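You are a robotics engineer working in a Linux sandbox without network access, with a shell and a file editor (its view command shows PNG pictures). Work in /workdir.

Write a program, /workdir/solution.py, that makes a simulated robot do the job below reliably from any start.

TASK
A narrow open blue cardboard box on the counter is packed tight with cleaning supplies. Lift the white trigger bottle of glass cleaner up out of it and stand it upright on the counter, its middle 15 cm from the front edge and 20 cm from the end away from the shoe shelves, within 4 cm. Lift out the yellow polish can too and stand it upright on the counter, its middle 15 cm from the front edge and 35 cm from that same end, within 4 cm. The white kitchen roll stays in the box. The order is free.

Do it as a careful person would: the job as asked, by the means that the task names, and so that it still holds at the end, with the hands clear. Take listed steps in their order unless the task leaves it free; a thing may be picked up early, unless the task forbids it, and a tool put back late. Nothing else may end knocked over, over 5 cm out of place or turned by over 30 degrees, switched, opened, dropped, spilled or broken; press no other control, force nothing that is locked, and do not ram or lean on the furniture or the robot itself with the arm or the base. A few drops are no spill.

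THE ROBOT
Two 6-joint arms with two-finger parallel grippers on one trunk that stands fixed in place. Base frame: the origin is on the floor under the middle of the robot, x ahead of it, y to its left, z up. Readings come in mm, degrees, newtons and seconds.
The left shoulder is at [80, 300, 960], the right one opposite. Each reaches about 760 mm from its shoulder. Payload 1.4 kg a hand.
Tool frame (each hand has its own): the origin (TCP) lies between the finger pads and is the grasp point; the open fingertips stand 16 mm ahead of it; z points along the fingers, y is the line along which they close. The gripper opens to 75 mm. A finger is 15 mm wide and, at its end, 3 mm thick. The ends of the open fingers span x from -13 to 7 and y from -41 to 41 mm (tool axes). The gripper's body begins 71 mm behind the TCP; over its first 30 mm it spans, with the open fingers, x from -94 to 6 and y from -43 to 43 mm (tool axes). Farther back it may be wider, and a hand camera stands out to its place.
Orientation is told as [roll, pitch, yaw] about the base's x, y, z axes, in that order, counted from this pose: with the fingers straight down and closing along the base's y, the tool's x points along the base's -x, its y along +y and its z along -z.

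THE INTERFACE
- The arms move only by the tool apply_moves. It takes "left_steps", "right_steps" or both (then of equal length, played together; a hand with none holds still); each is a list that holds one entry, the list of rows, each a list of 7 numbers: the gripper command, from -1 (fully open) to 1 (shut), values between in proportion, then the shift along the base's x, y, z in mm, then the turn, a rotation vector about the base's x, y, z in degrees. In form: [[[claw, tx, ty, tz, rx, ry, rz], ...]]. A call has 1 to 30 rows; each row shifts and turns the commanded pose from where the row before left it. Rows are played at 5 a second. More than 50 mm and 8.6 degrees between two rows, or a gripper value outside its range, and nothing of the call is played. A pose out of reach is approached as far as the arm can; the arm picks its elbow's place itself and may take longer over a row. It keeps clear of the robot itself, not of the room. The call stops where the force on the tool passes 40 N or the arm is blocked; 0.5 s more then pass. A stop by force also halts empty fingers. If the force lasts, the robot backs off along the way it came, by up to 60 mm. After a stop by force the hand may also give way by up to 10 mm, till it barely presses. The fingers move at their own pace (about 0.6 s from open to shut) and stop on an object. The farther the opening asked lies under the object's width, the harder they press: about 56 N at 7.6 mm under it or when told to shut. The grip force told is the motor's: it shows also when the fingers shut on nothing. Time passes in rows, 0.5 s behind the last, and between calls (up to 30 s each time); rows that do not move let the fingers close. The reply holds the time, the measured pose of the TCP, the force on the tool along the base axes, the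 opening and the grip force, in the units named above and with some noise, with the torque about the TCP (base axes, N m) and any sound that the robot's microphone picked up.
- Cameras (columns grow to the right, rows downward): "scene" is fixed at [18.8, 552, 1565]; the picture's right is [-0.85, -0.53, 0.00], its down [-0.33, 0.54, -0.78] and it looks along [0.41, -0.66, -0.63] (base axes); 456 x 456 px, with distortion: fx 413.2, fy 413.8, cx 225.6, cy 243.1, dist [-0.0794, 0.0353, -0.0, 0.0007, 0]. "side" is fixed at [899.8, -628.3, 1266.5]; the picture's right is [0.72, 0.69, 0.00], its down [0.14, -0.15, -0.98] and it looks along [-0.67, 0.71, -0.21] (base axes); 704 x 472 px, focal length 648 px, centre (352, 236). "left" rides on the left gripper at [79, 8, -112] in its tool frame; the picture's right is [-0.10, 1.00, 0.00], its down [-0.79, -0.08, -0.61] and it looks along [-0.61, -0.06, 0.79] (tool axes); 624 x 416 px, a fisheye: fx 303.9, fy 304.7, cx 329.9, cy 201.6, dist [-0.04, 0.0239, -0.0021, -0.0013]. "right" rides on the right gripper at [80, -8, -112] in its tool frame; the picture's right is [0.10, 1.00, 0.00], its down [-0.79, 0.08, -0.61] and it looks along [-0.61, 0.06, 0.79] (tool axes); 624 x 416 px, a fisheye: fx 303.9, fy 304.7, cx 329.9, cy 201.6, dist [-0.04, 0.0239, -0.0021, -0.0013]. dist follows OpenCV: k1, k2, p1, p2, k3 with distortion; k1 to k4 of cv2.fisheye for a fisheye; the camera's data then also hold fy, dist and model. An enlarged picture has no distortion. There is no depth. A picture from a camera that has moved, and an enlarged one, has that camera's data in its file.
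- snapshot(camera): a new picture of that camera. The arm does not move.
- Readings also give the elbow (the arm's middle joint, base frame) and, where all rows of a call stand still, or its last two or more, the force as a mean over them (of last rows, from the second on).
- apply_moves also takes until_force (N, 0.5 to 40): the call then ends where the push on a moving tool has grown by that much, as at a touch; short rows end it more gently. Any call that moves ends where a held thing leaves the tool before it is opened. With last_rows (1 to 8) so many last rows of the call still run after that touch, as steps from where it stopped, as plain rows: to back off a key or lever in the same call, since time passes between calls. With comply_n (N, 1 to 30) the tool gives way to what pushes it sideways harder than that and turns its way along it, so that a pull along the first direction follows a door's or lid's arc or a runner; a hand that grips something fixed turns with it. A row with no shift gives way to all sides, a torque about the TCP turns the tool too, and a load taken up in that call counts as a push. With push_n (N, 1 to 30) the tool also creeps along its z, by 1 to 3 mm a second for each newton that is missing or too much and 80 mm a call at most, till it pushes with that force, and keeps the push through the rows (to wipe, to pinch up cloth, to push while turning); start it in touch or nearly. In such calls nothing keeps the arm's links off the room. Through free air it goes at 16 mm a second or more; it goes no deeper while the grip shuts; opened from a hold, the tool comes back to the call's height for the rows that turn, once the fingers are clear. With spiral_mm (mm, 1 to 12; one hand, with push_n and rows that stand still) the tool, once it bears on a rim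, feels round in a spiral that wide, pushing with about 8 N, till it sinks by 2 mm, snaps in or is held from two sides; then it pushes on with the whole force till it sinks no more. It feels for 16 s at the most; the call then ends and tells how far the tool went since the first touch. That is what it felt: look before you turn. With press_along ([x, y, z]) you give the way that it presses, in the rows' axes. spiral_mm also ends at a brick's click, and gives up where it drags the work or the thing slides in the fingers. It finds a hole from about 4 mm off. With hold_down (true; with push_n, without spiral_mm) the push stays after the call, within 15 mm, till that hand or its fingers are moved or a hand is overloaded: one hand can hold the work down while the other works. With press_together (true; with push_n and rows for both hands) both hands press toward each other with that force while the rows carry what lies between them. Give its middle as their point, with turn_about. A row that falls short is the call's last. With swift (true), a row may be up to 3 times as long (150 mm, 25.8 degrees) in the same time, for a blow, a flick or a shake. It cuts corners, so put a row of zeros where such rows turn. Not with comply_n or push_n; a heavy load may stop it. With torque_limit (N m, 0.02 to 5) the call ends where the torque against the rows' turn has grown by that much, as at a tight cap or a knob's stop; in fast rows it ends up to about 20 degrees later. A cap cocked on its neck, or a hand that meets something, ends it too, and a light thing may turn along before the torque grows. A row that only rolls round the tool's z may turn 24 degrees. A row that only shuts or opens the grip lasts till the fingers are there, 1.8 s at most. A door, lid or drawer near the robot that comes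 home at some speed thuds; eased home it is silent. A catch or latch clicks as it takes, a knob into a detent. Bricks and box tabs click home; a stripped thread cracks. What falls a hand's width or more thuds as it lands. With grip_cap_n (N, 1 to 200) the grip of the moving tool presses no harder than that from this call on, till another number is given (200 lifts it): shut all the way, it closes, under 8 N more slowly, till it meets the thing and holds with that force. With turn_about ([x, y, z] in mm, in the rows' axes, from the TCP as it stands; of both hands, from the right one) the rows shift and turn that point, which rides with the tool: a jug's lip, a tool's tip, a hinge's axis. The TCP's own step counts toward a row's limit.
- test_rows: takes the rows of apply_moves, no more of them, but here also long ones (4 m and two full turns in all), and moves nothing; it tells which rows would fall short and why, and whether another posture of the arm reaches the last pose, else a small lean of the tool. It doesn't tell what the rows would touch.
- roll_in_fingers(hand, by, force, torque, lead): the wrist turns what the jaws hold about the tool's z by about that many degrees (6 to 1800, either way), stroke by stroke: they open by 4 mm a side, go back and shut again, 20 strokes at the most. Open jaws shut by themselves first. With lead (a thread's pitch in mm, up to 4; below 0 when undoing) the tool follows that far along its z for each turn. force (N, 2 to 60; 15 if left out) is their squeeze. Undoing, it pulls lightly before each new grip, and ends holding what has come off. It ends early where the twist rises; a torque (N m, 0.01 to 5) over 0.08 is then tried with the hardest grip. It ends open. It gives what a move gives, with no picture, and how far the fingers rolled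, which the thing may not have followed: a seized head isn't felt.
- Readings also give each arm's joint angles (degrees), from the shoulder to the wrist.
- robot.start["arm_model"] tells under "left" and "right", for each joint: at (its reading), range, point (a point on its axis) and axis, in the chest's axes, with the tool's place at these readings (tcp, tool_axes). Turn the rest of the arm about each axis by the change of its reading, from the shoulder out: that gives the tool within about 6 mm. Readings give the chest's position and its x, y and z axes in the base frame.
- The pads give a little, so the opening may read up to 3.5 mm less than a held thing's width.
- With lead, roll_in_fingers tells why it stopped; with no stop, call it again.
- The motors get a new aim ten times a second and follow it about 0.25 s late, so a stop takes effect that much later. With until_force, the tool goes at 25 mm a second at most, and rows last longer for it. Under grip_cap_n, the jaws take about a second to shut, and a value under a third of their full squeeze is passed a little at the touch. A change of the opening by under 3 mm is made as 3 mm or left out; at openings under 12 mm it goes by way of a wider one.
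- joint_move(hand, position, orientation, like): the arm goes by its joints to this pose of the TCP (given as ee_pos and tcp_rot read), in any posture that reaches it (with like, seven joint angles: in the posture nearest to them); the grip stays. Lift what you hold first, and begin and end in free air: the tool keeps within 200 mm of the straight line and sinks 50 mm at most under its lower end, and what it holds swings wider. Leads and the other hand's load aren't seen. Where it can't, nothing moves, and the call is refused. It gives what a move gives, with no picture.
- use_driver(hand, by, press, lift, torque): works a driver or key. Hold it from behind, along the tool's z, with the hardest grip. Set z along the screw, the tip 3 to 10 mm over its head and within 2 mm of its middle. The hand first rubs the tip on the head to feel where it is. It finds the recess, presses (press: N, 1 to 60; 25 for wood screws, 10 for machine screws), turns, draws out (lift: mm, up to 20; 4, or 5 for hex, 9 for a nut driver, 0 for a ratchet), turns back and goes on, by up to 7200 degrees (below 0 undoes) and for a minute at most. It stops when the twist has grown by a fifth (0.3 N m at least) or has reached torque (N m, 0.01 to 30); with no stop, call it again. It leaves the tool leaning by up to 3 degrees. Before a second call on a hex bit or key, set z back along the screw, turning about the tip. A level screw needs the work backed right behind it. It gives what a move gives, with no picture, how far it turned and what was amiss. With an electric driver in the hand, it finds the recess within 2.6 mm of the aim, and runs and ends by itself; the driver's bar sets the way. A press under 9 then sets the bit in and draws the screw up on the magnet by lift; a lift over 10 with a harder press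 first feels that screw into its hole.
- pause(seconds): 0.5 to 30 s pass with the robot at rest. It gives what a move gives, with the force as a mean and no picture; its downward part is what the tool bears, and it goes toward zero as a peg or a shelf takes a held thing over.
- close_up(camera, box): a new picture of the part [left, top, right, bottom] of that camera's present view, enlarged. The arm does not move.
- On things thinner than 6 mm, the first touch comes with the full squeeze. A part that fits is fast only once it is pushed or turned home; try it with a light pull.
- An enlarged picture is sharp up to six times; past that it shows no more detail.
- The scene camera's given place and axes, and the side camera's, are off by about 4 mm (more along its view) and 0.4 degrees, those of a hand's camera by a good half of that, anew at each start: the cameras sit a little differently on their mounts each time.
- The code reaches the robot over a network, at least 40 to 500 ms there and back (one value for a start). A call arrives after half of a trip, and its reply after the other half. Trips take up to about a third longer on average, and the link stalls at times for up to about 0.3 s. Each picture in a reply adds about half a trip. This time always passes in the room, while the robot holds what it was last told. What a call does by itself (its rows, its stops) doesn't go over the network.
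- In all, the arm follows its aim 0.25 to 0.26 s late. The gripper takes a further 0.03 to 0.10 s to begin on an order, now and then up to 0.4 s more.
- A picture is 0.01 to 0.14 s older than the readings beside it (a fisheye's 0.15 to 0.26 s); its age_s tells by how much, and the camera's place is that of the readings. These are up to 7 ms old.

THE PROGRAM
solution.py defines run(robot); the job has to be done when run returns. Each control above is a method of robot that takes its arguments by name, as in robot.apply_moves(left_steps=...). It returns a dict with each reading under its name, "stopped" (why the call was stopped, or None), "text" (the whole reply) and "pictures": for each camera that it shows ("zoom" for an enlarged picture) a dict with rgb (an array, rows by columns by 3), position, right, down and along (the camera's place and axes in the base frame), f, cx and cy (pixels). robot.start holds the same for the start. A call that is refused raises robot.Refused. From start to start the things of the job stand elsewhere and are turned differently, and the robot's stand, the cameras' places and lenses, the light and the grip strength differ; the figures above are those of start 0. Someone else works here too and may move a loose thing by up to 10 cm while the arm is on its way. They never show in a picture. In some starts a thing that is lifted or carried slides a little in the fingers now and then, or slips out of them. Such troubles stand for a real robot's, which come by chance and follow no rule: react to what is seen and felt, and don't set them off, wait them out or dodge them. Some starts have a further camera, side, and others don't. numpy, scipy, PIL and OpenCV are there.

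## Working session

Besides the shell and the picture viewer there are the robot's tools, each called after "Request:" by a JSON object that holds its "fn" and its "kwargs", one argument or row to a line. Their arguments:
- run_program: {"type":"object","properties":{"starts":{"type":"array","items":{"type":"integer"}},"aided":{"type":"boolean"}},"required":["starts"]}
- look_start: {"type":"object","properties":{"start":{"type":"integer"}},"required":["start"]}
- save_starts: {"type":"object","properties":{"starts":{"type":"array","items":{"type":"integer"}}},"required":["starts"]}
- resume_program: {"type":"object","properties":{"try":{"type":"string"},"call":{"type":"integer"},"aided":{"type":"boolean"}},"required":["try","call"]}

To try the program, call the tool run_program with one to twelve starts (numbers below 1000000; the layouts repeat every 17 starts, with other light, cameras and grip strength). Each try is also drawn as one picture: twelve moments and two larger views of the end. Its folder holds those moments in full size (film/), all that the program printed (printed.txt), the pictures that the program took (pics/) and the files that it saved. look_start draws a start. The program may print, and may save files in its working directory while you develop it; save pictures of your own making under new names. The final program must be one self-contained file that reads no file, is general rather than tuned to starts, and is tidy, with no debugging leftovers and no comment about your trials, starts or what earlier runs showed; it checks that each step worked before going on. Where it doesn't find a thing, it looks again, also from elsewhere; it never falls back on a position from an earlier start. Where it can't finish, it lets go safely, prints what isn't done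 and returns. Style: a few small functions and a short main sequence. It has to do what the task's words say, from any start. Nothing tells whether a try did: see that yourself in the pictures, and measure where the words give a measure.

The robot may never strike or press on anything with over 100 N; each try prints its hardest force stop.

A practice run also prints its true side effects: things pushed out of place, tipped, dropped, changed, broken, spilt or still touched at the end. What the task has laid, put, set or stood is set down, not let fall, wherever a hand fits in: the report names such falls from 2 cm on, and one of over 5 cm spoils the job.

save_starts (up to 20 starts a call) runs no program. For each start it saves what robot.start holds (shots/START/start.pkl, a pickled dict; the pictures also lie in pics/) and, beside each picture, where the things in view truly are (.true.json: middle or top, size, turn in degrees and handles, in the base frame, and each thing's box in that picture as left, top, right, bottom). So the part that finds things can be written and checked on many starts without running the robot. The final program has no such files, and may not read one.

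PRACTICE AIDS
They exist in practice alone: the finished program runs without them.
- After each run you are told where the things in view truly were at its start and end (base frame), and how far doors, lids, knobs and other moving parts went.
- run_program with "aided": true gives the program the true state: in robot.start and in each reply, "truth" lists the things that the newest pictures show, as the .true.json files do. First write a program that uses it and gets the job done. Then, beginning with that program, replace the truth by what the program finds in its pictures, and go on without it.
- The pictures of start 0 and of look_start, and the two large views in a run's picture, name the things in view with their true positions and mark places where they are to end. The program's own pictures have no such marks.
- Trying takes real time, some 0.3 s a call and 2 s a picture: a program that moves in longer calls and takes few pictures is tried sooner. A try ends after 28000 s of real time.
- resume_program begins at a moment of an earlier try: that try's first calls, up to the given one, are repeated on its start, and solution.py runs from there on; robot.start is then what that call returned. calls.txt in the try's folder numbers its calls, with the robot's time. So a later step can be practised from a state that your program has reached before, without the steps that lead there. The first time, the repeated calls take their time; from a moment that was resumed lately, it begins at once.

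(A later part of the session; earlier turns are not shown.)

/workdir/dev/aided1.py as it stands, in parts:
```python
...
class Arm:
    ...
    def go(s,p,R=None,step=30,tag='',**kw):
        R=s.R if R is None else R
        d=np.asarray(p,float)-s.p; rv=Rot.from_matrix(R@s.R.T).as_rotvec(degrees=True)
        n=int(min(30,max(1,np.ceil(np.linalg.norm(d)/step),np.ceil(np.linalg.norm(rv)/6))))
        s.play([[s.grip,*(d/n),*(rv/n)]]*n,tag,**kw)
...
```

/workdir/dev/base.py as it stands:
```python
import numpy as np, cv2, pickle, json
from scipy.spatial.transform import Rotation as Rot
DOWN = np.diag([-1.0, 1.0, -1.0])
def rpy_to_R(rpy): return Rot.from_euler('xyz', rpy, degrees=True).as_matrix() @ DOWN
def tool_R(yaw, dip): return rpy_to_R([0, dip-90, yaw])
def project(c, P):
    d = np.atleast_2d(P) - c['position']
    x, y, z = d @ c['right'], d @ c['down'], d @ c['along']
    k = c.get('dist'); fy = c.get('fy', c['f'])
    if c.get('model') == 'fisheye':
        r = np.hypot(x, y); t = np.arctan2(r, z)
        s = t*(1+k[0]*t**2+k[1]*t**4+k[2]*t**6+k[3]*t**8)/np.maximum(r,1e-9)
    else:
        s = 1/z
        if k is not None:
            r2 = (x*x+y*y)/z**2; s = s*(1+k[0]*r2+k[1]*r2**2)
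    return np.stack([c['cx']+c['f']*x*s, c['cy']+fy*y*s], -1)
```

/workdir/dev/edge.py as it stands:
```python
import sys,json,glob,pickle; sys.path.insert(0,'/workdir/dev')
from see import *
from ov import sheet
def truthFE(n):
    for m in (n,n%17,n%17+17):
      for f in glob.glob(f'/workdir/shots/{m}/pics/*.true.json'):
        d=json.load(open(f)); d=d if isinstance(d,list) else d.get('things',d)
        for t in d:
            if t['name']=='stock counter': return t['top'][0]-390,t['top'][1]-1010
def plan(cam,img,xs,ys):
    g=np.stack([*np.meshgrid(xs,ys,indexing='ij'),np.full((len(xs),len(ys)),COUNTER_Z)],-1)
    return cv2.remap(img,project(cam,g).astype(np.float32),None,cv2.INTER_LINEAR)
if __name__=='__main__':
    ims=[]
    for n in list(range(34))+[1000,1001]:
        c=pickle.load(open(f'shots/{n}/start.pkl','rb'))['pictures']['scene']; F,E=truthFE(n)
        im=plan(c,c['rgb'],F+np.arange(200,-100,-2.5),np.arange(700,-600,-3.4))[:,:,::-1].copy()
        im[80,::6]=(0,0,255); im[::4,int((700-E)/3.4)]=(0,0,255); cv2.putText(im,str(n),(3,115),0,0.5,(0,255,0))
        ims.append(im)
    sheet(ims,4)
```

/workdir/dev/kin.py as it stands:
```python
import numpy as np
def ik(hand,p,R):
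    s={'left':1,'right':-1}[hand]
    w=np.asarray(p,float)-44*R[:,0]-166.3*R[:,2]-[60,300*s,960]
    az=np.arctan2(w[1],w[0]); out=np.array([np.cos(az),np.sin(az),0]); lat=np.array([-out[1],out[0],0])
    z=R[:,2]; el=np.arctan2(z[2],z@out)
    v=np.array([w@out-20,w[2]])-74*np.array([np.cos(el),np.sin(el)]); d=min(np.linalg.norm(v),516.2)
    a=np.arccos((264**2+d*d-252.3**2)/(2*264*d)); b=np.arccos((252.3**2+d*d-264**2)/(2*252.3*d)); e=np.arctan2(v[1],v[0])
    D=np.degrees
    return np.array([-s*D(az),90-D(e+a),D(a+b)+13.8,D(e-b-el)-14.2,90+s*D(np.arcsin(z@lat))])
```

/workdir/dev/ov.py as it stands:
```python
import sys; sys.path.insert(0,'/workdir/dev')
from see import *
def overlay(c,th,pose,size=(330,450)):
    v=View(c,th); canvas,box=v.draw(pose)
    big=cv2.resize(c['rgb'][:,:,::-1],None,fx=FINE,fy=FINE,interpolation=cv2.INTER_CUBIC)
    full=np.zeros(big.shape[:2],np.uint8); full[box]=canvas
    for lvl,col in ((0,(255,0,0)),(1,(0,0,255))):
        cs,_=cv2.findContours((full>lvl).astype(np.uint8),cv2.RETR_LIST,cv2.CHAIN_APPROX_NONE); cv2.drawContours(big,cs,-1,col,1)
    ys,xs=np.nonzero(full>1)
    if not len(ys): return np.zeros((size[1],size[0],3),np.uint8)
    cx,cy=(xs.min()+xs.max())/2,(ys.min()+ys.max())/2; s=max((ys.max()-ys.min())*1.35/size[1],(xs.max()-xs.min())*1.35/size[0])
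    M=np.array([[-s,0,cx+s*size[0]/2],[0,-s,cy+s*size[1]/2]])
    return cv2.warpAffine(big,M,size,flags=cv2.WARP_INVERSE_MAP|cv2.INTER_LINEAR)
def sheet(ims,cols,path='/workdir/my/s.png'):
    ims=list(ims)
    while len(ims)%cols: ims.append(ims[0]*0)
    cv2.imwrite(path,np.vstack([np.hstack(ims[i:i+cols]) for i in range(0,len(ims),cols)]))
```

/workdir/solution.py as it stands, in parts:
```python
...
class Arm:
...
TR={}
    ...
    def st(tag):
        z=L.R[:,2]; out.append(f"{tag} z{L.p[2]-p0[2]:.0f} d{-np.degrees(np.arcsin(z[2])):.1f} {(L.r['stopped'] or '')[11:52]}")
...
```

```bash
cd /workdir; cat > dev/src.py <<'E'
"""Lift the glass cleaner and the polish can out of the box and stand them on the counter.

Lengths are in mm and angles in degrees, in the robot's base frame. A thing's pose is the
place of its grip point followed by its roll, pitch and yaw.
"""
from collections import namedtuple

import cv2
import numpy as np
from scipy.optimize import minimize
from scipy.spatial.transform import Rotation

UP = np.array([0.0, 0.0, 1.0])
COUNTER_HEIGHT = 890
RAIL_WIDTH = 36       # from the counter's front edge to where the wood shows behind the brass rail
OVER_RIM = 122        # lift that clears the box's rim
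OVER_COUNTER = 42     # lift for carrying over the bare counter
NEAR_ENOUGH = 22      # a thing seen farther than this from its goal is taken up again
FINE = 3              # outlines are drawn at this many samples a pixel
PLAIN, EITHER, COLOURED = 0, 1, 2


# ---------------------------------------------------------------- geometry

def unit(vector):
    return vector / np.linalg.norm(vector)


def heading(yaw):
    return np.array([np.cos(np.radians(yaw)), np.sin(np.radians(yaw)), 0.0])


def bearing(vector):
    return np.degrees(np.arctan2(vector[1], vector[0]))


def turned(angles):
    return Rotation.from_euler("xyz", angles, degrees=True).as_matrix()


def tool_axes(angles):
    return turned(angles) @ np.diag([-1.0, 1.0, -1.0])


def pointing(yaw, dip):
    """Tool axes for fingers that close sideways and point `dip` below the horizontal."""
    return tool_axes([0, dip - 90, yaw])


def project(picture, points):
    offset = points - picture["position"]
    x, y, z = (offset @ picture[axis] for axis in ("right", "down", "along"))
    k = picture.get("dist", np.zeros(4))
    if picture.get("model") == "fisheye":
        radius = np.maximum(np.hypot(x, y), 1e-9)
        angle = np.arctan2(radius, z)
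        scale = angle * np.polyval([k[3], k[2], k[1], k[0], 1], angle ** 2) / radius
    else:
        z = np.maximum(z, 1.0)
        scale = np.polyval([k[1], k[0], 1], (x * x + y * y) / z ** 2) / z
    return np.stack([picture["cx"] + picture["f"] * x * scale,
                     picture["cy"] + picture.get("fy", picture["f"]) * y * scale], -1)


def sight_line(picture, column, row):
    """Direction of a pixel of a hand camera, near enough for a first guess."""
    sideways = ((column - picture["cx"]) * picture["right"]
                + (row - picture["cy"]) * picture["down"]) / picture["f"]
    angle = np.linalg.norm(sideways)
    return np.sinc(angle / np.pi) * sideways + np.cos(angle) * picture["along"]


# ---------------------------------------------------------------- the two things

def teal(red, green, blue):
    return np.clip(3.3 * (np.minimum(green, blue) - red) / (green + red + 20), 0, 1)


def yellow(red, green, blue):
    off_hue = np.maximum(0, abs(red - green) - 0.3 * green)
    mask = np.clip(2.5 * (green - blue - 2 * off_hue) / (green + 15) - 0.35, 0, 1)
    return cv2.morphologyEx(mask, cv2.MORPH_CLOSE, np.ones((1, 9)))  # bridges highlights


def drum(*rings):
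    return np.array([radius * heading(angle) + height * UP
                     for radius, height in rings for angle in range(0, 360, 15)])


def slab(half_width, *corners):
    return np.array([[x, y, z] for x, z in corners for y in (-half_width, half_width)])


# parts: convex pieces, measured from the middle of the foot, in the order they hide each other
# crest: how far the topmost coloured point stands toward the viewer, and how high
# way_out: how far to draw back and then go to the right to be clear of the box and its contents
Thing = namedtuple("Thing", "name colour parts crest round grip_height dip width way_out")

BOTTLE = Thing(
    "glass cleaner bottle", teal,
    parts=[(drum((11, 226), (11, 242)), EITHER),                                       # stem
           (drum((16.5, 210), (16.5, 226.3)), COLOURED),                               # collar
           (drum((14, 195), (14, 210)), PLAIN),                                        # neck
           (slab(6.4, (-47.2, 202.5), (-40, 202.5), (-36, 247), (-44.2, 247), (-48.2, 222)),
            COLOURED),                                                                 # trigger
           (slab(7.2, (-58.5, 254), (-46, 254), (-46, 268), (-58.5, 268)), COLOURED)],  # nozzle
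    crest=(58, 268), round=False, grip_height=216, dip=0, width=32, way_out=(135, 205))

CAN = Thing(
    "polish can", yellow,
    parts=[(drum((27.7, 164), (26.9, 213), (23.7, 215.5)), COLOURED),                  # cap
           (drum((28.2, 160.2), (28.2, 164)), PLAIN),                                  # seam
           (drum((28.2, 152), (28.2, 160.2)), COLOURED),                               # shoulder
           (drum((28.2, 90), (28.2, 152)), EITHER)],                                   # label
    crest=(26, 215), round=True, grip_height=133, dip=15, width=56, way_out=(0, 130))


# ---------------------------------------------------------------- seeing

class Sighting:
    """Matches a thing's outline against its colour in one picture of a hand camera."""

    def __init__(self, picture, thing):
        self.picture, self.thing = picture, thing
        rgb = picture["rgb"].astype(np.float32)
        pixels = rgb[::4, ::4].reshape(-1, 3)
        level = pixels.mean(1)
        white = np.median(pixels[(level >= np.median(level)) & (pixels.max(1) < 254)], axis=0)
        self.mask = thing.colour(*cv2.split(rgb * (white.mean() / white)))
        # The black gripper may hide a part, so dark pixels count little against a match.
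        lit = np.clip((cv2.blur(rgb.max(2), (3, 3)) - 30) / 25, 0.1, 1)
        self.hit = cv2.resize(self.mask, None, fx=FINE, fy=FINE)
        self.miss = cv2.resize((1 - self.mask) * lit, None, fx=FINE, fy=FINE)

    def draw(self, pose):
        """The parts as seen at this pose, with the matching cut-outs of `hit` and `miss`."""
        axes = turned(pose[3:])
        foot = pose[:3] - self.thing.grip_height * axes[:, 2]
        outlines = [(project(self.picture, foot + points @ axes.T) + 0.5) * FINE - 0.5
                    for points, _ in self.thing.parts]
        corners, size = np.vstack(outlines), np.array(self.hit.shape[::-1])
        low = np.clip(corners.min(0) - 20, 0, size - 2).astype(int)
        high = np.clip(corners.max(0) + 20, low + 2, size).astype(int)
        canvas = np.zeros((high - low)[::-1], np.uint8)
        for outline, (_, kind) in zip(outlines, self.thing.parts):
            hull = cv2.convexHull(((outline - low) * 16).astype(np.int32))
            cv2.fillConvexPoly(canvas, hull, kind, shift=4)
        window = np.s_[low[1]:high[1], low[0]:high[0]]
        return canvas, self.hit[window], self.miss[window]

    def score(self, pose):
        canvas, hit, miss = self.draw(pose)
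        return float(hit[canvas != PLAIN].sum() - miss[canvas == COLOURED].sum())

    def quality(self, pose):
        """Near 1 where the colour fills the outline and ends at it."""
        canvas, hit, miss = self.draw(pose)
        inside = canvas == COLOURED
        around = (cv2.dilate(canvas, np.ones((31, 31))) != PLAIN) & (canvas == PLAIN)
        good = hit[inside].sum()
        bad = miss[inside].sum() + hit[around].sum() + 0.2 * (inside.sum() - good)
        return good / (good + bad + 1)

    def guesses(self):
        """For each large patch of the colour, the best pose with the crest at the patch's top."""
        _, labels, stats, _ = cv2.connectedComponentsWithStats((self.mask > 0.5).astype(np.uint8))
        forward, height = self.thing.crest
        for patch in 1 + np.argsort(-stats[1:, cv2.CC_STAT_AREA])[:8]:
            rows, columns = np.nonzero(labels == patch)
            # The hand cameras see the room upside down.
            line = sight_line(self.picture, columns[rows >= rows.max() - 3].mean(), rows.max())
            poses = []
            for distance in np.geomspace(110, 700, 20):
                crest = self.picture["position"] + distance * line
                if len(rows) < 25 or abs(crest[2] - height - COUNTER_HEIGHT) > 100:
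                    continue
                for yaw in bearing(line) + np.array([0] if self.thing.round else range(-60, 61, 20)):
                    grip = crest + forward * heading(yaw) - (height - self.thing.grip_height) * UP
                    poses.append(np.array([*grip, 0, 0, yaw]))
            if poses:
                yield max(poses, key=self.score)

    def refine(self, pose):
        along = unit(pose[:3] - self.picture["position"])
        across = unit(np.cross(along, UP))
        steps = np.diag([0.0, 0, 0, 4, 4, 8])
        steps[:3, :3] = 3 * across, 3 * np.cross(across, along), 12 * along
        steps = steps[:5] if self.thing.round else steps
        simplex = np.vstack([np.zeros(len(steps)), np.eye(len(steps))])
        for _ in range(3):
            best = minimize(lambda v: -self.score(pose + v @ steps), simplex[0], method="Nelder-Mead",
                            options=dict(initial_simplex=simplex, xatol=0.05, fatol=10, maxfev=200))
            pose = pose + best.x @ steps
        return pose


def locate(picture, thing, expected=None):
    """Pose of the thing if it stands upright in this picture, else None."""
    sighting = Sighting(picture, thing)
    poses = sorted(sighting.guesses(), key=sighting.quality)[-2:]
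    if expected is not None:
        poses.append(expected)
    poses = [pose for pose in map(sighting.refine, poses)
             if sighting.quality(pose) > 0.6 and np.hypot(*pose[3:5]) < 15]
    return max(poses, key=sighting.quality, default=None)


def plan_view(picture, origin, inward, along, depths, spans):
    """The counter's plane seen from above: how much each spot looks like wood, and how bright."""
    spots = origin + depths[:, None, None] * inward + spans[None, :, None] * along
    rgb = cv2.remap(picture["rgb"], project(picture, spots).astype(np.float32), None, cv2.INTER_LINEAR)
    red, green, _ = cv2.split(cv2.GaussianBlur(rgb.astype(np.float32), (0, 0), 2, sigmaY=0.5))
    orange = red - green
    usual = max(np.percentile(orange[red >= min(60, red.max())], 85), 10)
    wood = np.clip((orange / usual - 0.5) / 0.35, 0, 1)
    return wood, green / max(np.median(green[wood >= 0.9 * wood.max()]), 1)


def wood_border(wood, outside, depths, spans):
    """Depth at which `outside` gives way to wood, and over what length it does."""
    step = cv2.blur(wood, (1, 10), anchor=(0, 0)) * cv2.blur(outside, (1, 10), anchor=(0, 9))
    lengths = (step ** 2).sum(1) * (spans[1] - spans[0])
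    return depths[lengths.argmax()], lengths.max()


def front_edge(picture):
    """A point on the counter's front edge and the yaw of the way in from it, or None."""
    depths, spans, origin = np.arange(200, 750, 2.0), np.arange(-600, 700, 4.0), COUNTER_HEIGHT * UP
    borders = []
    for yaw in np.arange(-8, 8.1, 0.5):
        wood, light = plan_view(picture, origin, heading(yaw), heading(yaw + 90), depths, spans)
        rail = (1 - wood) * np.clip(2 * light - 0.6, 0, 1)
        borders.append((*wood_border(wood, rail, depths, spans), yaw))
    depth, length, yaw = max(borders, key=lambda border: border[1])
    return (origin + (depth - RAIL_WIDTH) * heading(yaw), yaw) if length > 120 else None


def right_end(picture, edge, yaw):
    """The corner where the front edge meets the counter's right end, or None."""
    depths, spans = np.arange(-800, -100, 2.0), np.arange(60, 200, 2.0)
    wood, light = plan_view(picture, edge, heading(yaw + 90), heading(yaw), depths, spans)
    depth, length = wood_border(wood, (1 - wood) * (light > 0.01), depths, spans)
    return edge + depth * heading(yaw + 90) if length > 25 else None


# ---------------------------------------------------------------- an arm

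class Slipped(Exception):
    """The thing has left the fingers or has slid in them."""


class Arm:
    """One arm. Its joints are soft, so every move starts from the measured pose."""

    def __init__(self, robot, name):
        self.robot, self.name, self.reply = robot, name, robot.start
        self.side = 1 if name == "left" else -1
        self.base = np.array([60.0, 300.0 * self.side, 960.0])
        self.claw = -1.0
        self.sag = 0.0  # how far the load keeps the hand below its command

    @property
    def position(self):
        return np.array(self.reply[self.name + "_ee_pos"], float)

    @property
    def axes(self):
        return tool_axes(self.reply[self.name + "_tcp_rot"])

    @property
    def width(self):
        return self.reply[self.name + "_grip_width"]

    def stretch(self, position, axes):
        """Share of the arm's full length that this pose takes under load."""
        wrist = position - 44 * axes[:, 0] - 166 * axes[:, 2] - self.base
        outward = heading(bearing(wrist))
        link = unit(np.array([axes[:, 2] @ outward, axes[2, 2]]))
        return np.linalg.norm([wrist @ outward - 20, wrist[2] + 35] - 74 * link) / 516

    def play(self, rows):
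        # A closing still row lets the lagging arm arrive.
        rows = [[float(value) for value in row] for row in rows + [[self.claw, 0, 0, 0, 0, 0, 0]]]
        self.reply = self.robot.apply_moves(**{self.name + "_steps": [rows]})

    def move(self, position, axes, pace=30):
        """One straight move of at most `pace` a row."""
        shift = position - self.position
        turn = Rotation.from_matrix(axes @ self.axes.T).as_rotvec(degrees=True)
        count = int(np.clip(np.ceil(max(np.linalg.norm(shift) / pace, np.linalg.norm(turn) / 6)), 1, 29))
        self.play([[self.claw, *shift / count, *turn / count]] * count)
        if not self.reply["stopped"]:
            self.sag += position[2] - self.position[2]

    def reach(self, position, axes, pace=30, within=3):
        for _ in range(3):
            self.move(position, axes, pace)
            if self.reply["stopped"] or np.linalg.norm(self.position - position) < within:
                break
        return np.linalg.norm(self.position - position) < within + 10

    def jaws(self, claw):
        ramp = np.linspace(1 - self.width / 37.5, claw, 7)[1:]
        self.claw = claw
        self.play([[np.clip(value, -1, 1), 0, 0, 0, 0, 0, 0] for value in ramp])

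    def picture(self):
        return self.robot.snapshot(camera=self.name)["pictures"][self.name]

    def unfold(self):
        """Up from the start pose, which is below the counter's edge."""
        x, y, z = self.position
        self.move(np.array([min(x - 20, 280), y, max(z, 1000)]), pointing(0, 60))

    def perch(self, inward=-20):
        """Drawn in with the camera facing the counter; by default out of the other arm's way."""
        yaw = -self.side * inward
        self.move(self.base + 225 * heading(yaw) + 170 * UP, pointing(yaw, 10))


# ---------------------------------------------------------------- finding the goals and the things

def find_corner(robot, arm):
    """The counter's front corner on the right, away from the shoe shelves, and its yaw."""
    front = front_edge(robot.start["pictures"]["scene"])
    for camera in ("scene", "side"):
        if front is None and camera in robot.start["pictures"]:
            front = front_edge(robot.snapshot(camera=camera)["pictures"][camera])
    if front is None:
        return None
    edge, yaw = front
    for y in (-330, -450, -220):
        arm.move(np.array([280, y, 1080.0]), pointing(0, 65))
        corner = right_end(arm.picture(), edge, yaw)
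        if corner is not None:
            # From right above the end, an error in the hand's height doesn't shift it.
            arm.reach(corner + 80 * heading(yaw) + 35 * heading(yaw + 90) + 100 * UP, pointing(yaw, 55), within=8)
            corner = right_end(arm.picture(), edge, yaw)
        if corner is not None:
            return corner, yaw
    return None


def search(arms, thing):
    for inward in (20, -10, 50):
        for arm in arms:
            arm.perch(inward)
            pose = locate(arm.picture(), thing)
            arm.perch()
            if pose is not None:
                return pose
    return None


# ---------------------------------------------------------------- handling

def grip_yaw(thing, pose):
    """The bottle is taken from its nozzle's side, the can square to the box."""
    return 0.0 if thing.round else pose[5]


def route(arm, thing, pose, boxed, spot, spot_yaw):
    """Way points (place, yaw) from over the thing to over the spot."""
    yaw = grip_yaw(thing, pose)
    hover = (np.array([spot[0], spot[1], pose[2] + OVER_COUNTER]), spot_yaw)
    if not boxed:
        return [(pose[:3] + OVER_COUNTER * UP, yaw), hover]
    back, aside = thing.way_out
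    high = pose[:3] + OVER_RIM * UP
    drawn = high - [back, 0, 0]
    clear = drawn - [0, min(aside, pose[1] - spot[1]), 0]
    return [(high, yaw), (drawn, yaw), (clear, bearing(clear - arm.base) / 2), hover]


def choose(arms, thing, pose, boxed, goal):
    """Arm, spot and yaw: the goal if one arm reaches it all the way, else a spot between the arms."""
    between = np.array([goal[0] - 45, min(0, pose[1] - thing.way_out[1]) if boxed else 0])
    options = [(arm, spot, -arm.side * turn)
               for spot in (goal, between) for turn in (0, 10, 20) for arm in arms]

    def stretch(option):
        arm = option[0]
        return max(arm.stretch(place, pointing(yaw, thing.dip))
                   for place, yaw in route(arm, thing, pose, boxed, *option[1:]))

    return min(options, key=lambda option: max(stretch(option), 0.94))


def approach(arm, thing, pose):
    """Bring the open fingers round the thing, looking again at each stop. Gives its pose or None."""
    gaps = [140, 90, 50]
    for _ in range(8):
        yaw = grip_yaw(thing, pose)
        arm.reach(pose[:3] - gaps[0] * heading(yaw), pointing(yaw, thing.dip), within=gaps[0] / 15)
        seen = locate(arm.picture(), thing, pose)
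        if seen is None:
            return None
        change, pose = np.linalg.norm(seen[:3] - pose[:3]), seen
        if change < gaps[0] / 4:
            gaps.pop(0)
        if not gaps:
            yaw = grip_yaw(thing, pose)
            arrived = arm.reach(pose[:3] - 3 * heading(yaw), pointing(yaw, thing.dip), pace=12)
            return pose if arrived else None
    return None


def loaded_move(arm, position, axes, width, pace):
    before = arm.position[2]
    arm.move(position, axes, pace)
    sprang_up = arm.position[2] > max(before, position[2]) + 25
    if arm.width < width - 1.5 or sprang_up:
        raise Slipped


def lift(arm, top, axes, width):
    """Take up the weight in small steps, so that the yielding wrist keeps the thing upright."""
    start = arm.position[2]
    for _ in range(30):
        height = arm.position[2]
        if height > top[2] - 6:
            return
        step = 14 if height < start + 20 else 25
        loaded_move(arm, np.array([top[0], top[1], min(height + step, top[2])]), axes, width, 10)
    raise Slipped


def carry(arm, thing, way, width):
    """Follow the way points in short legs, making up for the changing sag after each."""
    lift(arm, way[0][0], pointing(way[0][1], thing.dip), width)
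    for (start, start_yaw), (end, end_yaw) in zip(way, way[1:]):
        legs = int(np.ceil(np.linalg.norm(end - start) / 55))
        if legs:
            arm.picture()
        for share in np.linspace(0, 1, legs + 1)[1:]:
            axes = pointing(start_yaw + share * (end_yaw - start_yaw), thing.dip)
            loaded_move(arm, start + share * (end - start), axes, width, 18)
    arm.picture()


def set_down(arm, spot, axes):
    """Lower until the weight is off the hand, then let go."""
    for _ in range(30):
        if arm.sag < 5 or arm.width < 5:
            break
        arm.move(np.array([spot[0], spot[1], arm.position[2] - 13]), axes, pace=7)
    arm.picture()
    arm.jaws(-1.0)


def withdraw(arm, thing):
    yaw = bearing(arm.axes[:, 2])
    arm.move(arm.position - 130 * heading(yaw), pointing(yaw, thing.dip), pace=18)


def transfer(arm, thing, pose, boxed, spot, spot_yaw):
    """Take the thing and stand it on the spot. False if it had to be let go before."""
    pose = approach(arm, thing, pose)
    if pose is None:
        return False
    arm.picture()
    arm.jaws(1.0)
    arm.sag = 0.0
    arm.picture()
    try:
        if abs(arm.width - thing.width) > 5:
            raise Slipped
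        carry(arm, thing, route(arm, thing, pose, boxed, spot, spot_yaw), arm.width)
    except Slipped:
        set_down(arm, arm.position, pointing(bearing(arm.axes[:, 2]), thing.dip))
        return False
    set_down(arm, spot, pointing(spot_yaw, thing.dip))
    return True


def stand_on_goal(arms, thing, goal):
    boxed, pose = True, None
    for _ in range(7):
        if pose is None:
            pose = search(arms, thing)
        if pose is None:
            return False
        if not boxed and np.linalg.norm(pose[:2] - goal[:2]) < NEAR_ENOUGH:
            return True
        arm, spot, spot_yaw = choose(arms, thing, pose, boxed, goal)
        if transfer(arm, thing, pose, boxed, spot, spot_yaw):
            boxed = False
        withdraw(arm, thing)
        pose = locate(arm.picture(), thing)
        arm.perch()
    return False


def run(robot):
    left, right = arms = Arm(robot, "left"), Arm(robot, "right")
    for arm in arms:
        arm.unfold()
    left.perch()
    counter = find_corner(robot, right)
    right.perch()
    if counter is None:
        print("Not done: the counter's edges weren't found, so nothing was moved.")
        return
    corner, yaw = counter
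    for thing, from_end in ((BOTTLE, 200), (CAN, 350)):
        goal = corner + 150 * heading(yaw) + from_end * heading(yaw + 90)
        if not stand_on_goal(arms, thing, goal):
            print(f"Not done: the {thing.name} doesn't stand in its place.")
E
cat > dev/wrap.py <<'E'


# ---- development wrapper
import pickle, sys, time
LOG = []
class _Spy:
    def __init__(s, robot): s.r = robot; s.start = robot.start; s.Refused = robot.Refused; LOG.append(('start', '', robot.start, None))
    def __getattr__(s, n):
        def call(**kw):
            r = getattr(s.r, n)(**kw)
            f = sys._getframe(1); st = []; arm = f.f_locals.get('self')
            while f and f.f_code.co_name != '_run' and len(st) < 8: st.append(f.f_code.co_name); f = f.f_back
            tag = '<'.join(x for x in st if x not in ('play', 'picture', 'move', 'loaded_move', 'run', 'stand_on_goal'))
            if n == 'snapshot':
                LOG.append(('snap ' + tag, kw['camera'], dict(r, reading=getattr(arm, 'reply', None)), None))
            else:
                LOG.append((tag, arm.name, r, dict(kw, sag=arm.sag)))
                if r['stopped']: print('STOP', r['t'], tag, r['stopped'][:90])
            return r
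        return call
def _logged(fn):
    def g(*a, **k):
        t = time.process_time(); out = fn(*a, **k)
        keep = [x.name if hasattr(x, 'name') else x for x in a if not isinstance(x, (dict, tuple)) or hasattr(x, 'name')]
        o = (out[0].name, *out[1:]) if fn.__name__ == 'choose' else out
        LOG.append(('fn ' + fn.__name__, '', dict(out=o, args=[x for x in keep if isinstance(x, (str, np.ndarray, bool, float))], cpu=time.process_time() - t), None)); return out
    return g
for _n in ('locate', 'front_edge', 'right_end', 'choose', 'transfer', 'slide'):
    if _n in globals(): globals()[_n] = _logged(globals()[_n])
_main = run
def _run(robot): _main(_Spy(robot))
def run(robot):
    try: _run(robot)
    finally: pickle.dump(LOG, open('log.pkl', 'wb'))
E
cat > dev/plans.py <<'E'
import sys,json,glob,pickle,types; sys.path.insert(0,'/workdir/dev')
from src import *
from kin import ik
rb=types.SimpleNamespace(start=None); arms=(Arm(rb,'left'),Arm(rb,'right'))
for n in range(17):
    T={}
    for m in (n,n+17):
        for f in glob.glob(f'shots/{m}/pics/*.true.json'):
            d=json.load(open(f)); d=d if isinstance(d,list) else d.get('things',d)
            for t in d: T.setdefault(t['name'],t)
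    top=T['stock counter']['top']; F,E=top[0]-390,top[1]-1010; out=[]
    for th,nm,dy in ((BOTTLE,'glass cleaner bottle',200),(CAN,'furniture polish can',350)):
        c=T[nm].get('centre',T[nm].get('middle')); pose=np.array([c[0]+3*(th is BOTTLE),c[1],894+th.grip_height,0,0,0.]); goal=np.array([F+150,E+dy,890.]); boxed=True
        for k in range(3):
            a,s,y=choose(arms,th,pose,boxed,goal); w=route(a,th,pose,boxed,s,y)
            J=np.array([ik(a.name,p,pointing(yy,th.dip)) for p,yy in w]+[ik(a.name,pose[:3]-140*heading(grip_yaw(th,pose)),pointing(grip_yaw(th,pose),th.dip))])
            out.append('%s>%d,%d y%d s%.2f J5 %d'%(a.name[0],s[0],s[1],y,max(a.stretch(p,pointing(yy,th.dip)) for p,yy in w),abs(J[:,4]-90).max()))
            if s is goal: break
            pose=np.array([s[0],s[1],890+th.grip_height,0,0,y]); boxed=False
        out.append('||')
    print(n,*out)
E
python dev/plans.py
```

```text
0 l>475,-168 y-20 s0.93 J5 63 r>520,-300 y0 s0.68 J5 81 || r>520,-150 y0 s0.86 J5 58 ||
1 l>475,-63 y0 s0.85 J5 55 r>520,-300 y0 s0.71 J5 65 || l>475,-91 y0 s0.94 J5 57 r>520,-150 y0 s0.69 J5 55 ||
2 l>475,-34 y0 s0.82 J5 53 r>520,-250 y0 s0.74 J5 67 || l>520,-100 y-10 s0.92 J5 54 ||
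3 l>475,-46 y0 s0.83 J5 54 r>520,-300 y0 s0.72 J5 66 || l>475,-71 y0 s0.90 J5 59 r>520,-150 y0 s0.70 J5 57 ||
4 l>425,0 y0 s0.74 J5 56 r>470,-250 y0 s0.73 J5 78 || l>470,-100 y0 s0.91 J5 54 ||
5 l>475,0 y0 s0.78 J5 50 r>520,-250 y0 s0.77 J5 70 || l>520,-100 y-10 s0.92 J5 38 ||
6 l>475,0 y0 s0.78 J5 50 r>520,-300 y0 s0.77 J5 70 || l>475,0 y0 s0.86 J5 46 r>520,-150 y0 s0.78 J5 62 ||
7 l>475,0 y0 s0.78 J5 50 r>520,-250 y0 s0.77 J5 70 || l>520,-100 y-10 s0.92 J5 38 ||
8 l>575,0 y0 s0.88 J5 40 r>620,-150 y0 s0.88 J5 55 || l>620,0 y0 s0.95 J5 34 ||
9 l>475,-20 y0 s0.80 J5 56 r>520,-200 y0 s0.75 J5 68 || l>520,-50 y0 s0.89 J5 64 ||
10 l>575,-23 y0 s0.91 J5 42 r>620,-250 y0 s0.86 J5 53 || l>575,-32 y0 s0.97 J5 40 r>620,-100 y0 s0.86 J5 47 ||
11 l>575,-23 y0 s0.91 J5 42 r>620,-250 y0 s0.86 J5 53 || l>575,-49 y0 s1.00 J5 41 r>620,-100 y0 s0.86 J5 45 ||
12 l>575,0 y0 s0.88 J5 40 r>620,-250 y0 s0.88 J5 55 || l>575,0 y0 s0.98 J5 37 r>620,-100 y0 s0.89 J5 50 ||
13 l>425,0 y0 s0.74 J5 56 r>470,-300 y0 s0.73 J5 78 || l>470,-150 y-10 s0.94 J5 57 ||
14 l>475,0 y0 s0.81 J5 50 r>520,-150 y0 s0.77 J5 70 || l>520,0 y0 s0.91 J5 42 ||
15 l>425,-49 y0 s0.79 J5 60 r>470,-200 y0 s0.68 J5 76 || l>470,-50 y0 s0.87 J5 60 ||
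16 l>475,0 y0 s0.78 J5 50 r>520,-250 y0 s0.77 J5 70 || l>520,-100 y-10 s0.92 J5 38 ||
```

```bash
cd /workdir; python - <<'E'
s=open('dev/src.py').read()
s=s.replace('way_out=(0, 130)','way_out=(65, 130)')
s=s.replace('''    between = np.array([goal[0] - 45, min(0, pose[1] - thing.way_out[1]) if boxed else 0])
    options = [(arm, spot, -arm.side * turn)
               for spot in (goal, between) for turn in (0, 10, 20) for arm in arms]
''','''    past_box = pose[1] - thing.way_out[1] if boxed else 0
    between = [np.array([goal[0] - back, min(y, past_box)]) for back, y in ((10, -60), (45, 0))]
    options = [(arm, goal, -arm.side * turn) for turn in (0, 10, 20) for arm in arms]
    options += [(arm, spot, -arm.side * turn) for turn in (0, 10, 20) for spot in between for arm in arms]
''').replace('max(stretch(option), 0.94)','max(stretch(option), 0.945)')
open('dev/src.py','w').write(s)
E
python dev/plans.py; cat dev/src.py dev/wrap.py > solution.py
cat > dev/rep.py <<'E'
import sys,pickle,numpy as np
sys.path.insert(0,'/workdir/dev')
from base import rpy_to_R
from edge import truthFE
np.set_printoptions(suppress=True,linewidth=200)
NM={'glass cleaner bottle':('glass cleaner bottle',216),'polish can':('furniture polish can',133)}
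def gp(t,h):
    a=np.radians(t['yaw']); c=np.array(t['centre']); b=h==216
    return np.array([c[0]+3*b*np.cos(a),c[1]+3*b*np.sin(a),t['foot_top_z'][0]+h])
def I(v): return ' '.join('%.0f'%x for x in np.ravel(v))
run=sys.argv[1]; mode=sys.argv[2] if len(sys.argv)>2 else 'fn'; t0,t1=(float(sys.argv[3]),float(sys.argv[4])) if len(sys.argv)>3 else (0,1e9)
L=pickle.load(open(f'runs/{run}/log.pkl','rb')); F,E=truthFE(int(run.split('start')[1])); TR={}; t=0; hand=''
print('==',run,F,E)
for i,(tag,h,r,kw) in enumerate(L):
    if r.get('truth'): TR.update({x['name']:x for x in r['truth']})
    if 't' in r and not tag.startswith('snap'): t=r['t']
    if tag.startswith('snap'): hand=h; stag=tag[5:]
    if not t0<=t<=t1: continue
    if tag.startswith('fn'):
        o=r['out']
        if tag=='fn locate':
            n,hh=NM[r['args'][0]]
            print(f' {i} t{t:.0f} {hand[0]} {stag[:8]} {n[:3]}',None if o is None else I(o[:3])+' a '+I(o[3:])+(' err '+I(o[:3]-gp(TR[n],hh)) if n in TR else ''))
        elif tag=='fn front_edge': print(' front',o and (I(o[0][0]-F),o[1]))
        elif tag=='fn right_end': print(' end',None if o is None else I(o[:2]-[F,E]))
        else: print(' ',tag[3:],*( [o[0],I(o[1]),o[2]] if tag=='fn choose' else [o]))
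    elif tag.startswith('snap'):
        if mode=='all' or 'carry' in tag or 'set_down' in tag:
            rd=r['reading']; s=''
            for n,hh in NM.values():
                if n in TR and rd:
                    d=gp(TR[n],hh)-rd[h+'_ee_pos']
                    if np.linalg.norm(d)<90: s+=f' {n[:3]} inhand {I(d)} foot {TR[n]["foot_top_z"][0]:.0f} tilt {TR[n]["tilt"]} w{rd[h+"_grip_width"]}'
            print(f' {i} t{t:.0f} snap',tag[5:14],s)
    elif tag!='start' and (mode=='all' or r['stopped']):
        R=rpy_to_R(r[h+'_tcp_rot']); z=R[:,2]; rows=np.array(kw[h+'_steps'][0])
        print(f"{i} {t:.1f} {h[0]} {tag[:16]} d[{I(rows[:,1:4].sum(0))}]",I(r[h+'_ee_pos']),f"y{np.degrees(np.arctan2(z[1],z[0])):.0f} d{-np.degrees(np.arcsin(z[2])):.0f} r{np.degrees(np.arcsin(R[2,1])):.0f} w{r[h+'_grip_width']} sag{kw['sag']:.0f}",(r['stopped'] or '')[:70])
E
```

```text
0 l>475,-168 y-20 s0.93 J5 63 r>520,-300 y0 s0.68 J5 81 || r>520,-150 y0 s0.86 J5 58 ||
1 l>510,-63 y0 s0.88 J5 51 r>520,-300 y0 s0.74 J5 58 || l>510,-91 y0 s0.93 J5 57 r>520,-150 y0 s0.72 J5 49 ||
2 l>510,-60 y0 s0.88 J5 51 r>520,-250 y0 s0.75 J5 59 || l>520,-100 y-10 s0.92 J5 54 ||
3 l>510,-60 y0 s0.88 J5 51 r>520,-300 y0 s0.75 J5 59 || l>510,-71 y0 s0.91 J5 59 r>520,-150 y0 s0.74 J5 52 ||
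4 l>460,-60 y0 s0.84 J5 57 r>470,-250 y0 s0.70 J5 68 || l>470,-100 y0 s0.91 J5 54 ||
5 l>510,-60 y0 s0.88 J5 51 r>520,-250 y0 s0.75 J5 59 || l>520,-100 y-10 s0.92 J5 38 ||
6 l>510,-60 y0 s0.88 J5 51 r>520,-300 y0 s0.75 J5 59 || l>510,-60 y0 s0.89 J5 47 r>520,-150 y0 s0.75 J5 53 ||
7 l>510,-60 y0 s0.88 J5 51 r>520,-250 y0 s0.75 J5 59 || l>520,-100 y-10 s0.92 J5 38 ||
8 l>575,0 y0 s0.88 J5 40 r>620,-150 y0 s0.88 J5 55 || l>620,0 y-10 s0.92 J5 33 ||
9 l>510,-60 y0 s0.88 J5 56 r>520,-200 y0 s0.75 J5 59 || l>520,-50 y0 s0.89 J5 64 ||
10 l>575,-23 y0 s0.91 J5 42 r>620,-250 y0 s0.86 J5 53 || l>575,-32 y0 s0.93 J5 40 r>620,-100 y0 s0.86 J5 47 ||
11 l>575,-23 y0 s0.91 J5 42 r>620,-250 y0 s0.86 J5 53 || l>575,-49 y-10 s0.92 J5 41 r>620,-100 y0 s0.86 J5 45 ||
12 l>575,0 y0 s0.88 J5 40 r>620,-250 y0 s0.88 J5 55 || l>575,0 y0 s0.92 J5 37 r>620,-100 y0 s0.89 J5 50 ||
13 l>460,-60 y0 s0.84 J5 57 r>470,-300 y0 s0.70 J5 68 || l>470,-150 y-10 s0.94 J5 57 ||
14 l>520,-150 y-20 s0.94 J5 32 || l>520,0 y0 s0.84 J5 42 ||
15 l>460,-60 y0 s0.84 J5 59 r>470,-200 y0 s0.70 J5 68 || l>470,-50 y0 s0.84 J5 60 ||
16 l>510,-60 y0 s0.88 J5 51 r>520,-250 y0 s0.75 J5 59 || l>520,-100 y-10 s0.92 J5 38 ||
```

Request:
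{"fn": "run_program", "kwargs": {
  "starts": [1,9,12],
  "aided": true
}}

```text
start 1: the program ran to its end; ended at 255 s after 150 calls; force stops 0; side effects: none; picture: runs/014_start1/film.png
truly, at the start (base frame, mm): glass cleaner bottle middle [497.0, 142.0, 1029.0], turned 0.0 degrees; stock counter top [760.0, 510.0, 890.0], turned -90.0 degrees; furniture polish can middle [493.0, 39.0, 991.0], turned 120.0 degrees; kitchen roll middle [500.0, 241.0, 1009.0], turned -90.0 degrees; dune sandal box middle [500.0, 157.0, 937.0], turned 0.0 degrees; glass cleaner bottle trigger middle [461.0, 142.0, 1119.0], turned to -0.0 degrees (shut 0.0, open 20.0); top care unit drawer middle [601.0, -170.0, 761.0], slid to 0.0 (shut 0.0, open 465.0); lid middle [493.0, 39.0, 1084.0], turned 120.0 degrees; shoe gauge middle [695.0, 230.0, 910.0], turned -90.0 degrees; dust cloth middle [705.0, -395.0, 893.0], its own corners [[639.0, -341.0, 891.0], [638.0, -346.0, 893.0], [641.0, -346.0, 894.0], [645.0, -341.0, 896.0]], 27% lying open; right stock cupboard door middle [409.0, 328.0, 479.0], turned to 0.0 degrees (shut 0.0, open 108.0); second care unit drawer middle [601.0, -170.0, 610.0], slid to 0.0 (shut 0.0, open 465.0); new hold card middle [725.0, -210.0, 890.0], turned -86.0 degrees; crepe suede brush middle [700.0, -105.0, 905.0], turned -6.0 degrees
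truly, at the end (base frame, mm): glass cleaner bottle middle [523.0, -289.0, 1025.0], turned 1.0 degrees; stock counter top [760.0, 510.0, 890.0], turned -90.0 degrees; furniture polish can middle [526.0, -142.0, 987.0], turned 119.0 degrees; kitchen roll middle [501.0, 238.0, 1009.0], turned -89.0 degrees; glass cleaner bottle trigger middle [487.0, -289.0, 1115.0], turned to -0.0 degrees (shut 0.0, open 20.0); lid middle [526.0, -142.0, 1080.0], turned 119.0 degrees; dune sandal box middle [501.0, 154.0, 937.0], turned 0.0 degrees
truly, parts that move: glass cleaner bottle trigger turns from 0 (shut) to 20 (open) degrees: -0 at the start, -0 to -0 on the way, -0 at the end; top care unit drawer slides from 0 (shut) to 465 (open) mm: 0 at the start, 0 to 0 on the way, 0 at the end; right stock cupboard door turns from 0 (shut) to 108 (open) degrees: 0 at the start, 0 to 0 on the way, 0 at the end; second care unit drawer slides from 0 (shut) to 465 (open) mm: 0 at the start, 0 to 0 on the way, 0 at the end; parcel scale tare button slides from 0 (shut) to 2 (open) mm: -0 at the start, -0 to -0 on the way, -0 at the end; gauge slider slides from 0 (shut) to 100 (open) mm: -0 at the start, -0 to -0 on the way, -0 at the end; scanner trigger slides from 0 (shut) to 5 (open) mm: -0 at the start, -0 to -0 on the way, -0 at the end; printer power switch turns from -12 (shut) to 12 (open) degrees: 12 at the start, 12 to 12 on the way, 12 at the end
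STOP 141.8 carry<transfer<g stopped in row 4 (right hand): the arm was blocked; the commanded pose is now the measured
STOP 146.3 carry<transfer<g stopped in row 5 (right hand): the arm was blocked; the commanded pose is now the measured
STOP 170.6 set_down<transfer<g stopped in row 3 (right hand): the arm was blocked; the commanded pose is now the measured

start 9: the program ran to its end; ended at 766 s after 579 calls; force stops 0; side effects: none; picture: runs/014_start9/film.png
truly, at the start (base frame, mm): glass cleaner bottle middle [438.0, 185.0, 1029.0], turned 0.0 degrees; stock counter top [760.0, 610.0, 890.0], turned -90.0 degrees; furniture polish can middle [428.0, 98.0, 991.0], turned 112.0 degrees; kitchen roll middle [440.0, 284.0, 1009.0], turned -90.0 degrees; glass cleaner bottle trigger middle [401.0, 185.0, 1119.0], turned to -0.0 degrees (shut 0.0, open 20.0); dune sandal box middle [440.0, 200.0, 937.0], turned 0.0 degrees; dust cloth middle [705.0, -295.0, 893.0], its own corners [[639.0, -241.0, 891.0], [638.0, -246.0, 893.0], [641.0, -246.0, 894.0], [645.0, -241.0, 896.0]], 27% lying open; top care unit drawer middle [601.0, -70.0, 761.0], slid to 0.0 (shut 0.0, open 465.0); lid middle [428.0, 98.0, 1084.0], turned 112.0 degrees
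truly, at the end (base frame, mm): glass cleaner bottle middle [451.0, 145.0, 1029.0], turned -1.0 degrees; stock counter top [760.0, 610.0, 890.0], turned -90.0 degrees; furniture polish can middle [534.0, -30.0, 987.0], turned 116.0 degrees; kitchen roll middle [461.0, 275.0, 1009.0], turned -93.0 degrees; glass cleaner bottle trigger middle [414.0, 146.0, 1119.0], turned to -0.0 degrees (shut 0.0, open 20.0); dune sandal box middle [458.0, 192.0, 937.0], turned -2.0 degrees; lid middle [534.0, -30.0, 1080.0], turned 116.0 degrees
truly, parts that move: glass cleaner bottle trigger turns from 0 (shut) to 20 (open) degrees: -0 at the start, -0 to -0 on the way, -0 at the end; top care unit drawer slides from 0 (shut) to 465 (open) mm: 0 at the start, 0 to 0 on the way, 0 at the end; parcel scale tare button slides from 0 (shut) to 2 (open) mm: -0 at the start, -0 to -0 on the way, -0 at the end; gauge slider slides from 0 (shut) to 100 (open) mm: -0 at the start, -0 to -0 on the way, -0 at the end; scanner trigger slides from 0 (shut) to 5 (open) mm: -0 at the start, -0 to -0 on the way, -0 at the end
g stopped in row 3 (left hand): the arm was blocked; the commanded pose is now the measured 
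STOP 488.1 set_down<transfer<g stopped in row 4 (left hand): the arm was blocked; the commanded pose is now the measured 
STOP 502.4 set_down<transfer<g stopped in row 4 (left hand): the arm was blocked; the commanded pose is now the measured 
STOP 533.9 lift<carry<transfer<g stopped in row 3 (left hand): the arm was blocked; the commanded pose is now the measured 
STOP 540.6 lift<carry<transfer<g stopped in row 3 (left hand): the arm was blocked; the commanded pose is now the measured 
STOP 546.1 lift<carry<transfer<g stopped in row 3 (left hand): the arm was blocked; the commanded pose is now the measured 
STOP 551.5 lift<carry<transfer<g stopped in row 3 (left hand): the arm was blocked; the commanded pose is now the measured 
STOP 559.4 lift<carry<transfer<g stopped in row 3 (left hand): the arm was blocked; the commanded pose is now the measured 
STOP 565.0 lift<carry<transfer<g stopped in row 3 (left hand): the arm was blocked; the commanded pose is now the measured 
STOP 581.8 set_down<transfer<g stopped in row 3 (left hand): the arm was blocked; the commanded pose is now the measured 
STOP 596.2 set_down<transfer<g stopped in row 3 (left hand): the arm was blocked; the commanded pose is now the measured 
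STOP 628.0 lift<carry<transfer<g stopped in row 3 (left hand): the arm was blocked; the commanded pose is now the measured 
STOP 633.5 lift<carry<transfer<g stopped in row 3 (left hand): the arm was blocked; the commanded pose is now the measured 
STOP 639.0 lift<carry<transfer<g stopped in row 3 (left hand): the arm was blocked; the commanded pose is now the measured 
STOP 643.2 lift<carry<transfer<g stopped in row 3 (left hand): the arm was blocked; the commanded pose is now the measured 
STOP 649.9 lift<carry<transfer<g stopped in row 3 (left hand): the arm was blocked; the commanded pose is now the measured 
STOP 656.6 lift<carry<transfer<g stopped in row 3 (left hand): the arm was blocked; the commanded pose is now the measured 
STOP 662.0 lift<carry<transfer<g stopped in row 3 (left hand): the arm was blocked; the commanded pose is now the measured 
STOP 679.9 set_down<transfer<g stopped in row 3 (left hand): the arm was blocked; the commanded pose is now the measured 
STOP 694.2 set_down<transfer<g stopped in row 3 (left hand): the arm was blocked; the commanded pose is now the measured 
Not done: the glass cleaner bottle doesn't stand in its place.

start 12: the program ran to its end; ended at 706 s after 542 calls; force stops 0; side effects: shelf polish tipped; glass spray tipped; shelf polish on the floor; shelf polish/cap on the floor; box c2 was pushed out of place; shelf polish was dropped, not set down; picture: runs/014_start12/film.png
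truly, at the start (base frame, mm): glass cleaner bottle middle [598.0, 257.0, 1029.0], turned 0.0 degrees; stock counter top [860.0, 560.0, 890.0], turned -90.0 degrees; furniture polish can middle [625.0, 178.0, 991.0], turned 156.0 degrees; kitchen roll middle [600.0, 356.0, 1009.0], turned -90.0 degrees; dune sandal box middle [600.0, 272.0, 937.0], turned 0.0 degrees; glass cleaner bottle trigger middle [561.0, 257.0, 1119.0], turned to -0.0 degrees (shut 0.0, open 20.0); lid middle [625.0, 178.0, 1084.0], turned 156.0 degrees; top care unit drawer middle [701.0, -120.0, 761.0], slid to 0.0 (shut 0.0, open 465.0); shoe gauge middle [795.0, 280.0, 910.0], turned -90.0 degrees; dust cloth middle [805.0, -345.0, 893.0], its own corners [[739.0, -291.0, 891.0], [738.0, -296.0, 893.0], [741.0, -296.0, 894.0], [745.0, -291.0, 896.0]], 27% lying open; right stock cupboard door middle [509.0, 378.0, 479.0], turned to 0.0 degrees (shut 0.0, open 108.0); second care unit drawer middle [701.0, -120.0, 610.0], slid to 0.0 (shut 0.0, open 465.0)
truly, at the end (base frame, mm): glass cleaner bottle middle [595.0, -183.0, 917.0], turned 11.0 degrees; stock counter top [860.0, 560.0, 890.0], turned -90.0 degrees; furniture polish can middle [300.0, 121.0, 29.0], turned -140.0 degrees; kitchen roll middle [546.0, 269.0, 1009.0], turned -87.0 degrees; glass cleaner bottle trigger middle [576.0, -279.0, 915.0], turned to -0.0 degrees (shut 0.0, open 20.0); dune sandal box middle [557.0, 189.0, 937.0], turned 5.0 degrees
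truly, parts that move: glass cleaner bottle trigger turns from 0 (shut) to 20 (open) degrees: -0 at the start, -0 to -0 on the way, -0 at the end; top care unit drawer slides from 0 (shut) to 465 (open) mm: 0 at the start, 0 to 0 on the way, 0 at the end; right stock cupboard door turns from 0 (shut) to 108 (open) degrees: 0 at the start, 0 to 0 on the way, 0 at the end; second care unit drawer slides from 0 (shut) to 465 (open) mm: 0 at the start, 0 to 0 on the way, 0 at the end; parcel scale tare button slides from 0 (shut) to 2 (open) mm: -0 at the start, -0 to -0 on the way, -0 at the end; gauge slider slides from 0 (shut) to 100 (open) mm: -0 at the start, -0 to -0 on the way, -0 at the end; scanner trigger slides from 0 (shut) to 5 (open) mm: -0 at the start, -0 to -0 on the way, -0 at the end; printer power switch turns from -12 (shut) to 12 (open) degrees: 12 at the start, 12 to 12 on the way, 12 at the end
locked; the commanded pose is now the measured 
STOP 279.7 lift<carry<transfer<g stopped in row 4 (left hand): the arm was blocked; the commanded pose is now the measured 
STOP 303.3 set_down<transfer<g stopped in row 3 (left hand): the arm was blocked; the commanded pose is now the measured 
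STOP 312.3 set_down<transfer<g stopped in row 3 (left hand): the arm was blocked; the commanded pose is now the measured 
STOP 321.3 set_down<transfer<g stopped in row 3 (left hand): the arm was blocked; the commanded pose is now the measured 
STOP 356.2 lift<carry<transfer<g stopped in row 3 (left hand): the held thing left the tool; the commanded pose is now the 
STOP 391.3 lift<carry<transfer<g stopped in row 3 (left hand): the arm was blocked; the commanded pose is now the measured 
STOP 401.7 lift<carry<transfer<g stopped in row 4 (left hand): the arm was blocked; the commanded pose is now the measured 
STOP 408.3 lift<carry<transfer<g stopped in row 3 (left hand): the arm was blocked; the commanded pose is now the measured 
STOP 418.5 set_down<transfer<g stopped in row 3 (left hand): the arm was blocked; the commanded pose is now the measured 
STOP 428.8 set_down<transfer<g stopped in row 3 (left hand): the arm was blocked; the commanded pose is now the measured 
STOP 436.6 set_down<transfer<g stopped in row 3 (left hand): the arm was blocked; the commanded pose is now the measured 
STOP 447.0 set_down<transfer<g stopped in row 3 (left hand): the arm was blocked; the commanded pose is now the measured 
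STOP 550.9 lift<carry<transfer<g stopped in row 3 (right hand): the arm was blocked; the commanded pose is now the measured
STOP 561.2 lift<carry<transfer<g stopped in row 3 (right hand): the arm was blocked; the commanded pose is now the measured
STOP 567.8 lift<carry<transfer<g stopped in row 3 (right hand): the arm was blocked; the commanded pose is now the measured
STOP 576.8 lift<carry<transfer<g stopped in row 3 (right hand): the arm was blocked; the commanded pose is now the measured
STOP 599.2 set_down<transfer<g stopped in row 3 (right hand): the arm was blocked; the commanded pose is now the measured
STOP 608.3 set_down<transfer<g stopped in row 3 (right hand): the arm was blocked; the commanded pose is now the measured
STOP 617.3 set_down<transfer<g stopped in row 3 (right hand): the arm was blocked; the commanded pose is now the measured
Not done: the glass cleaner bottle doesn't stand in its place.
Not done: the polish can doesn't stand in its place.
```

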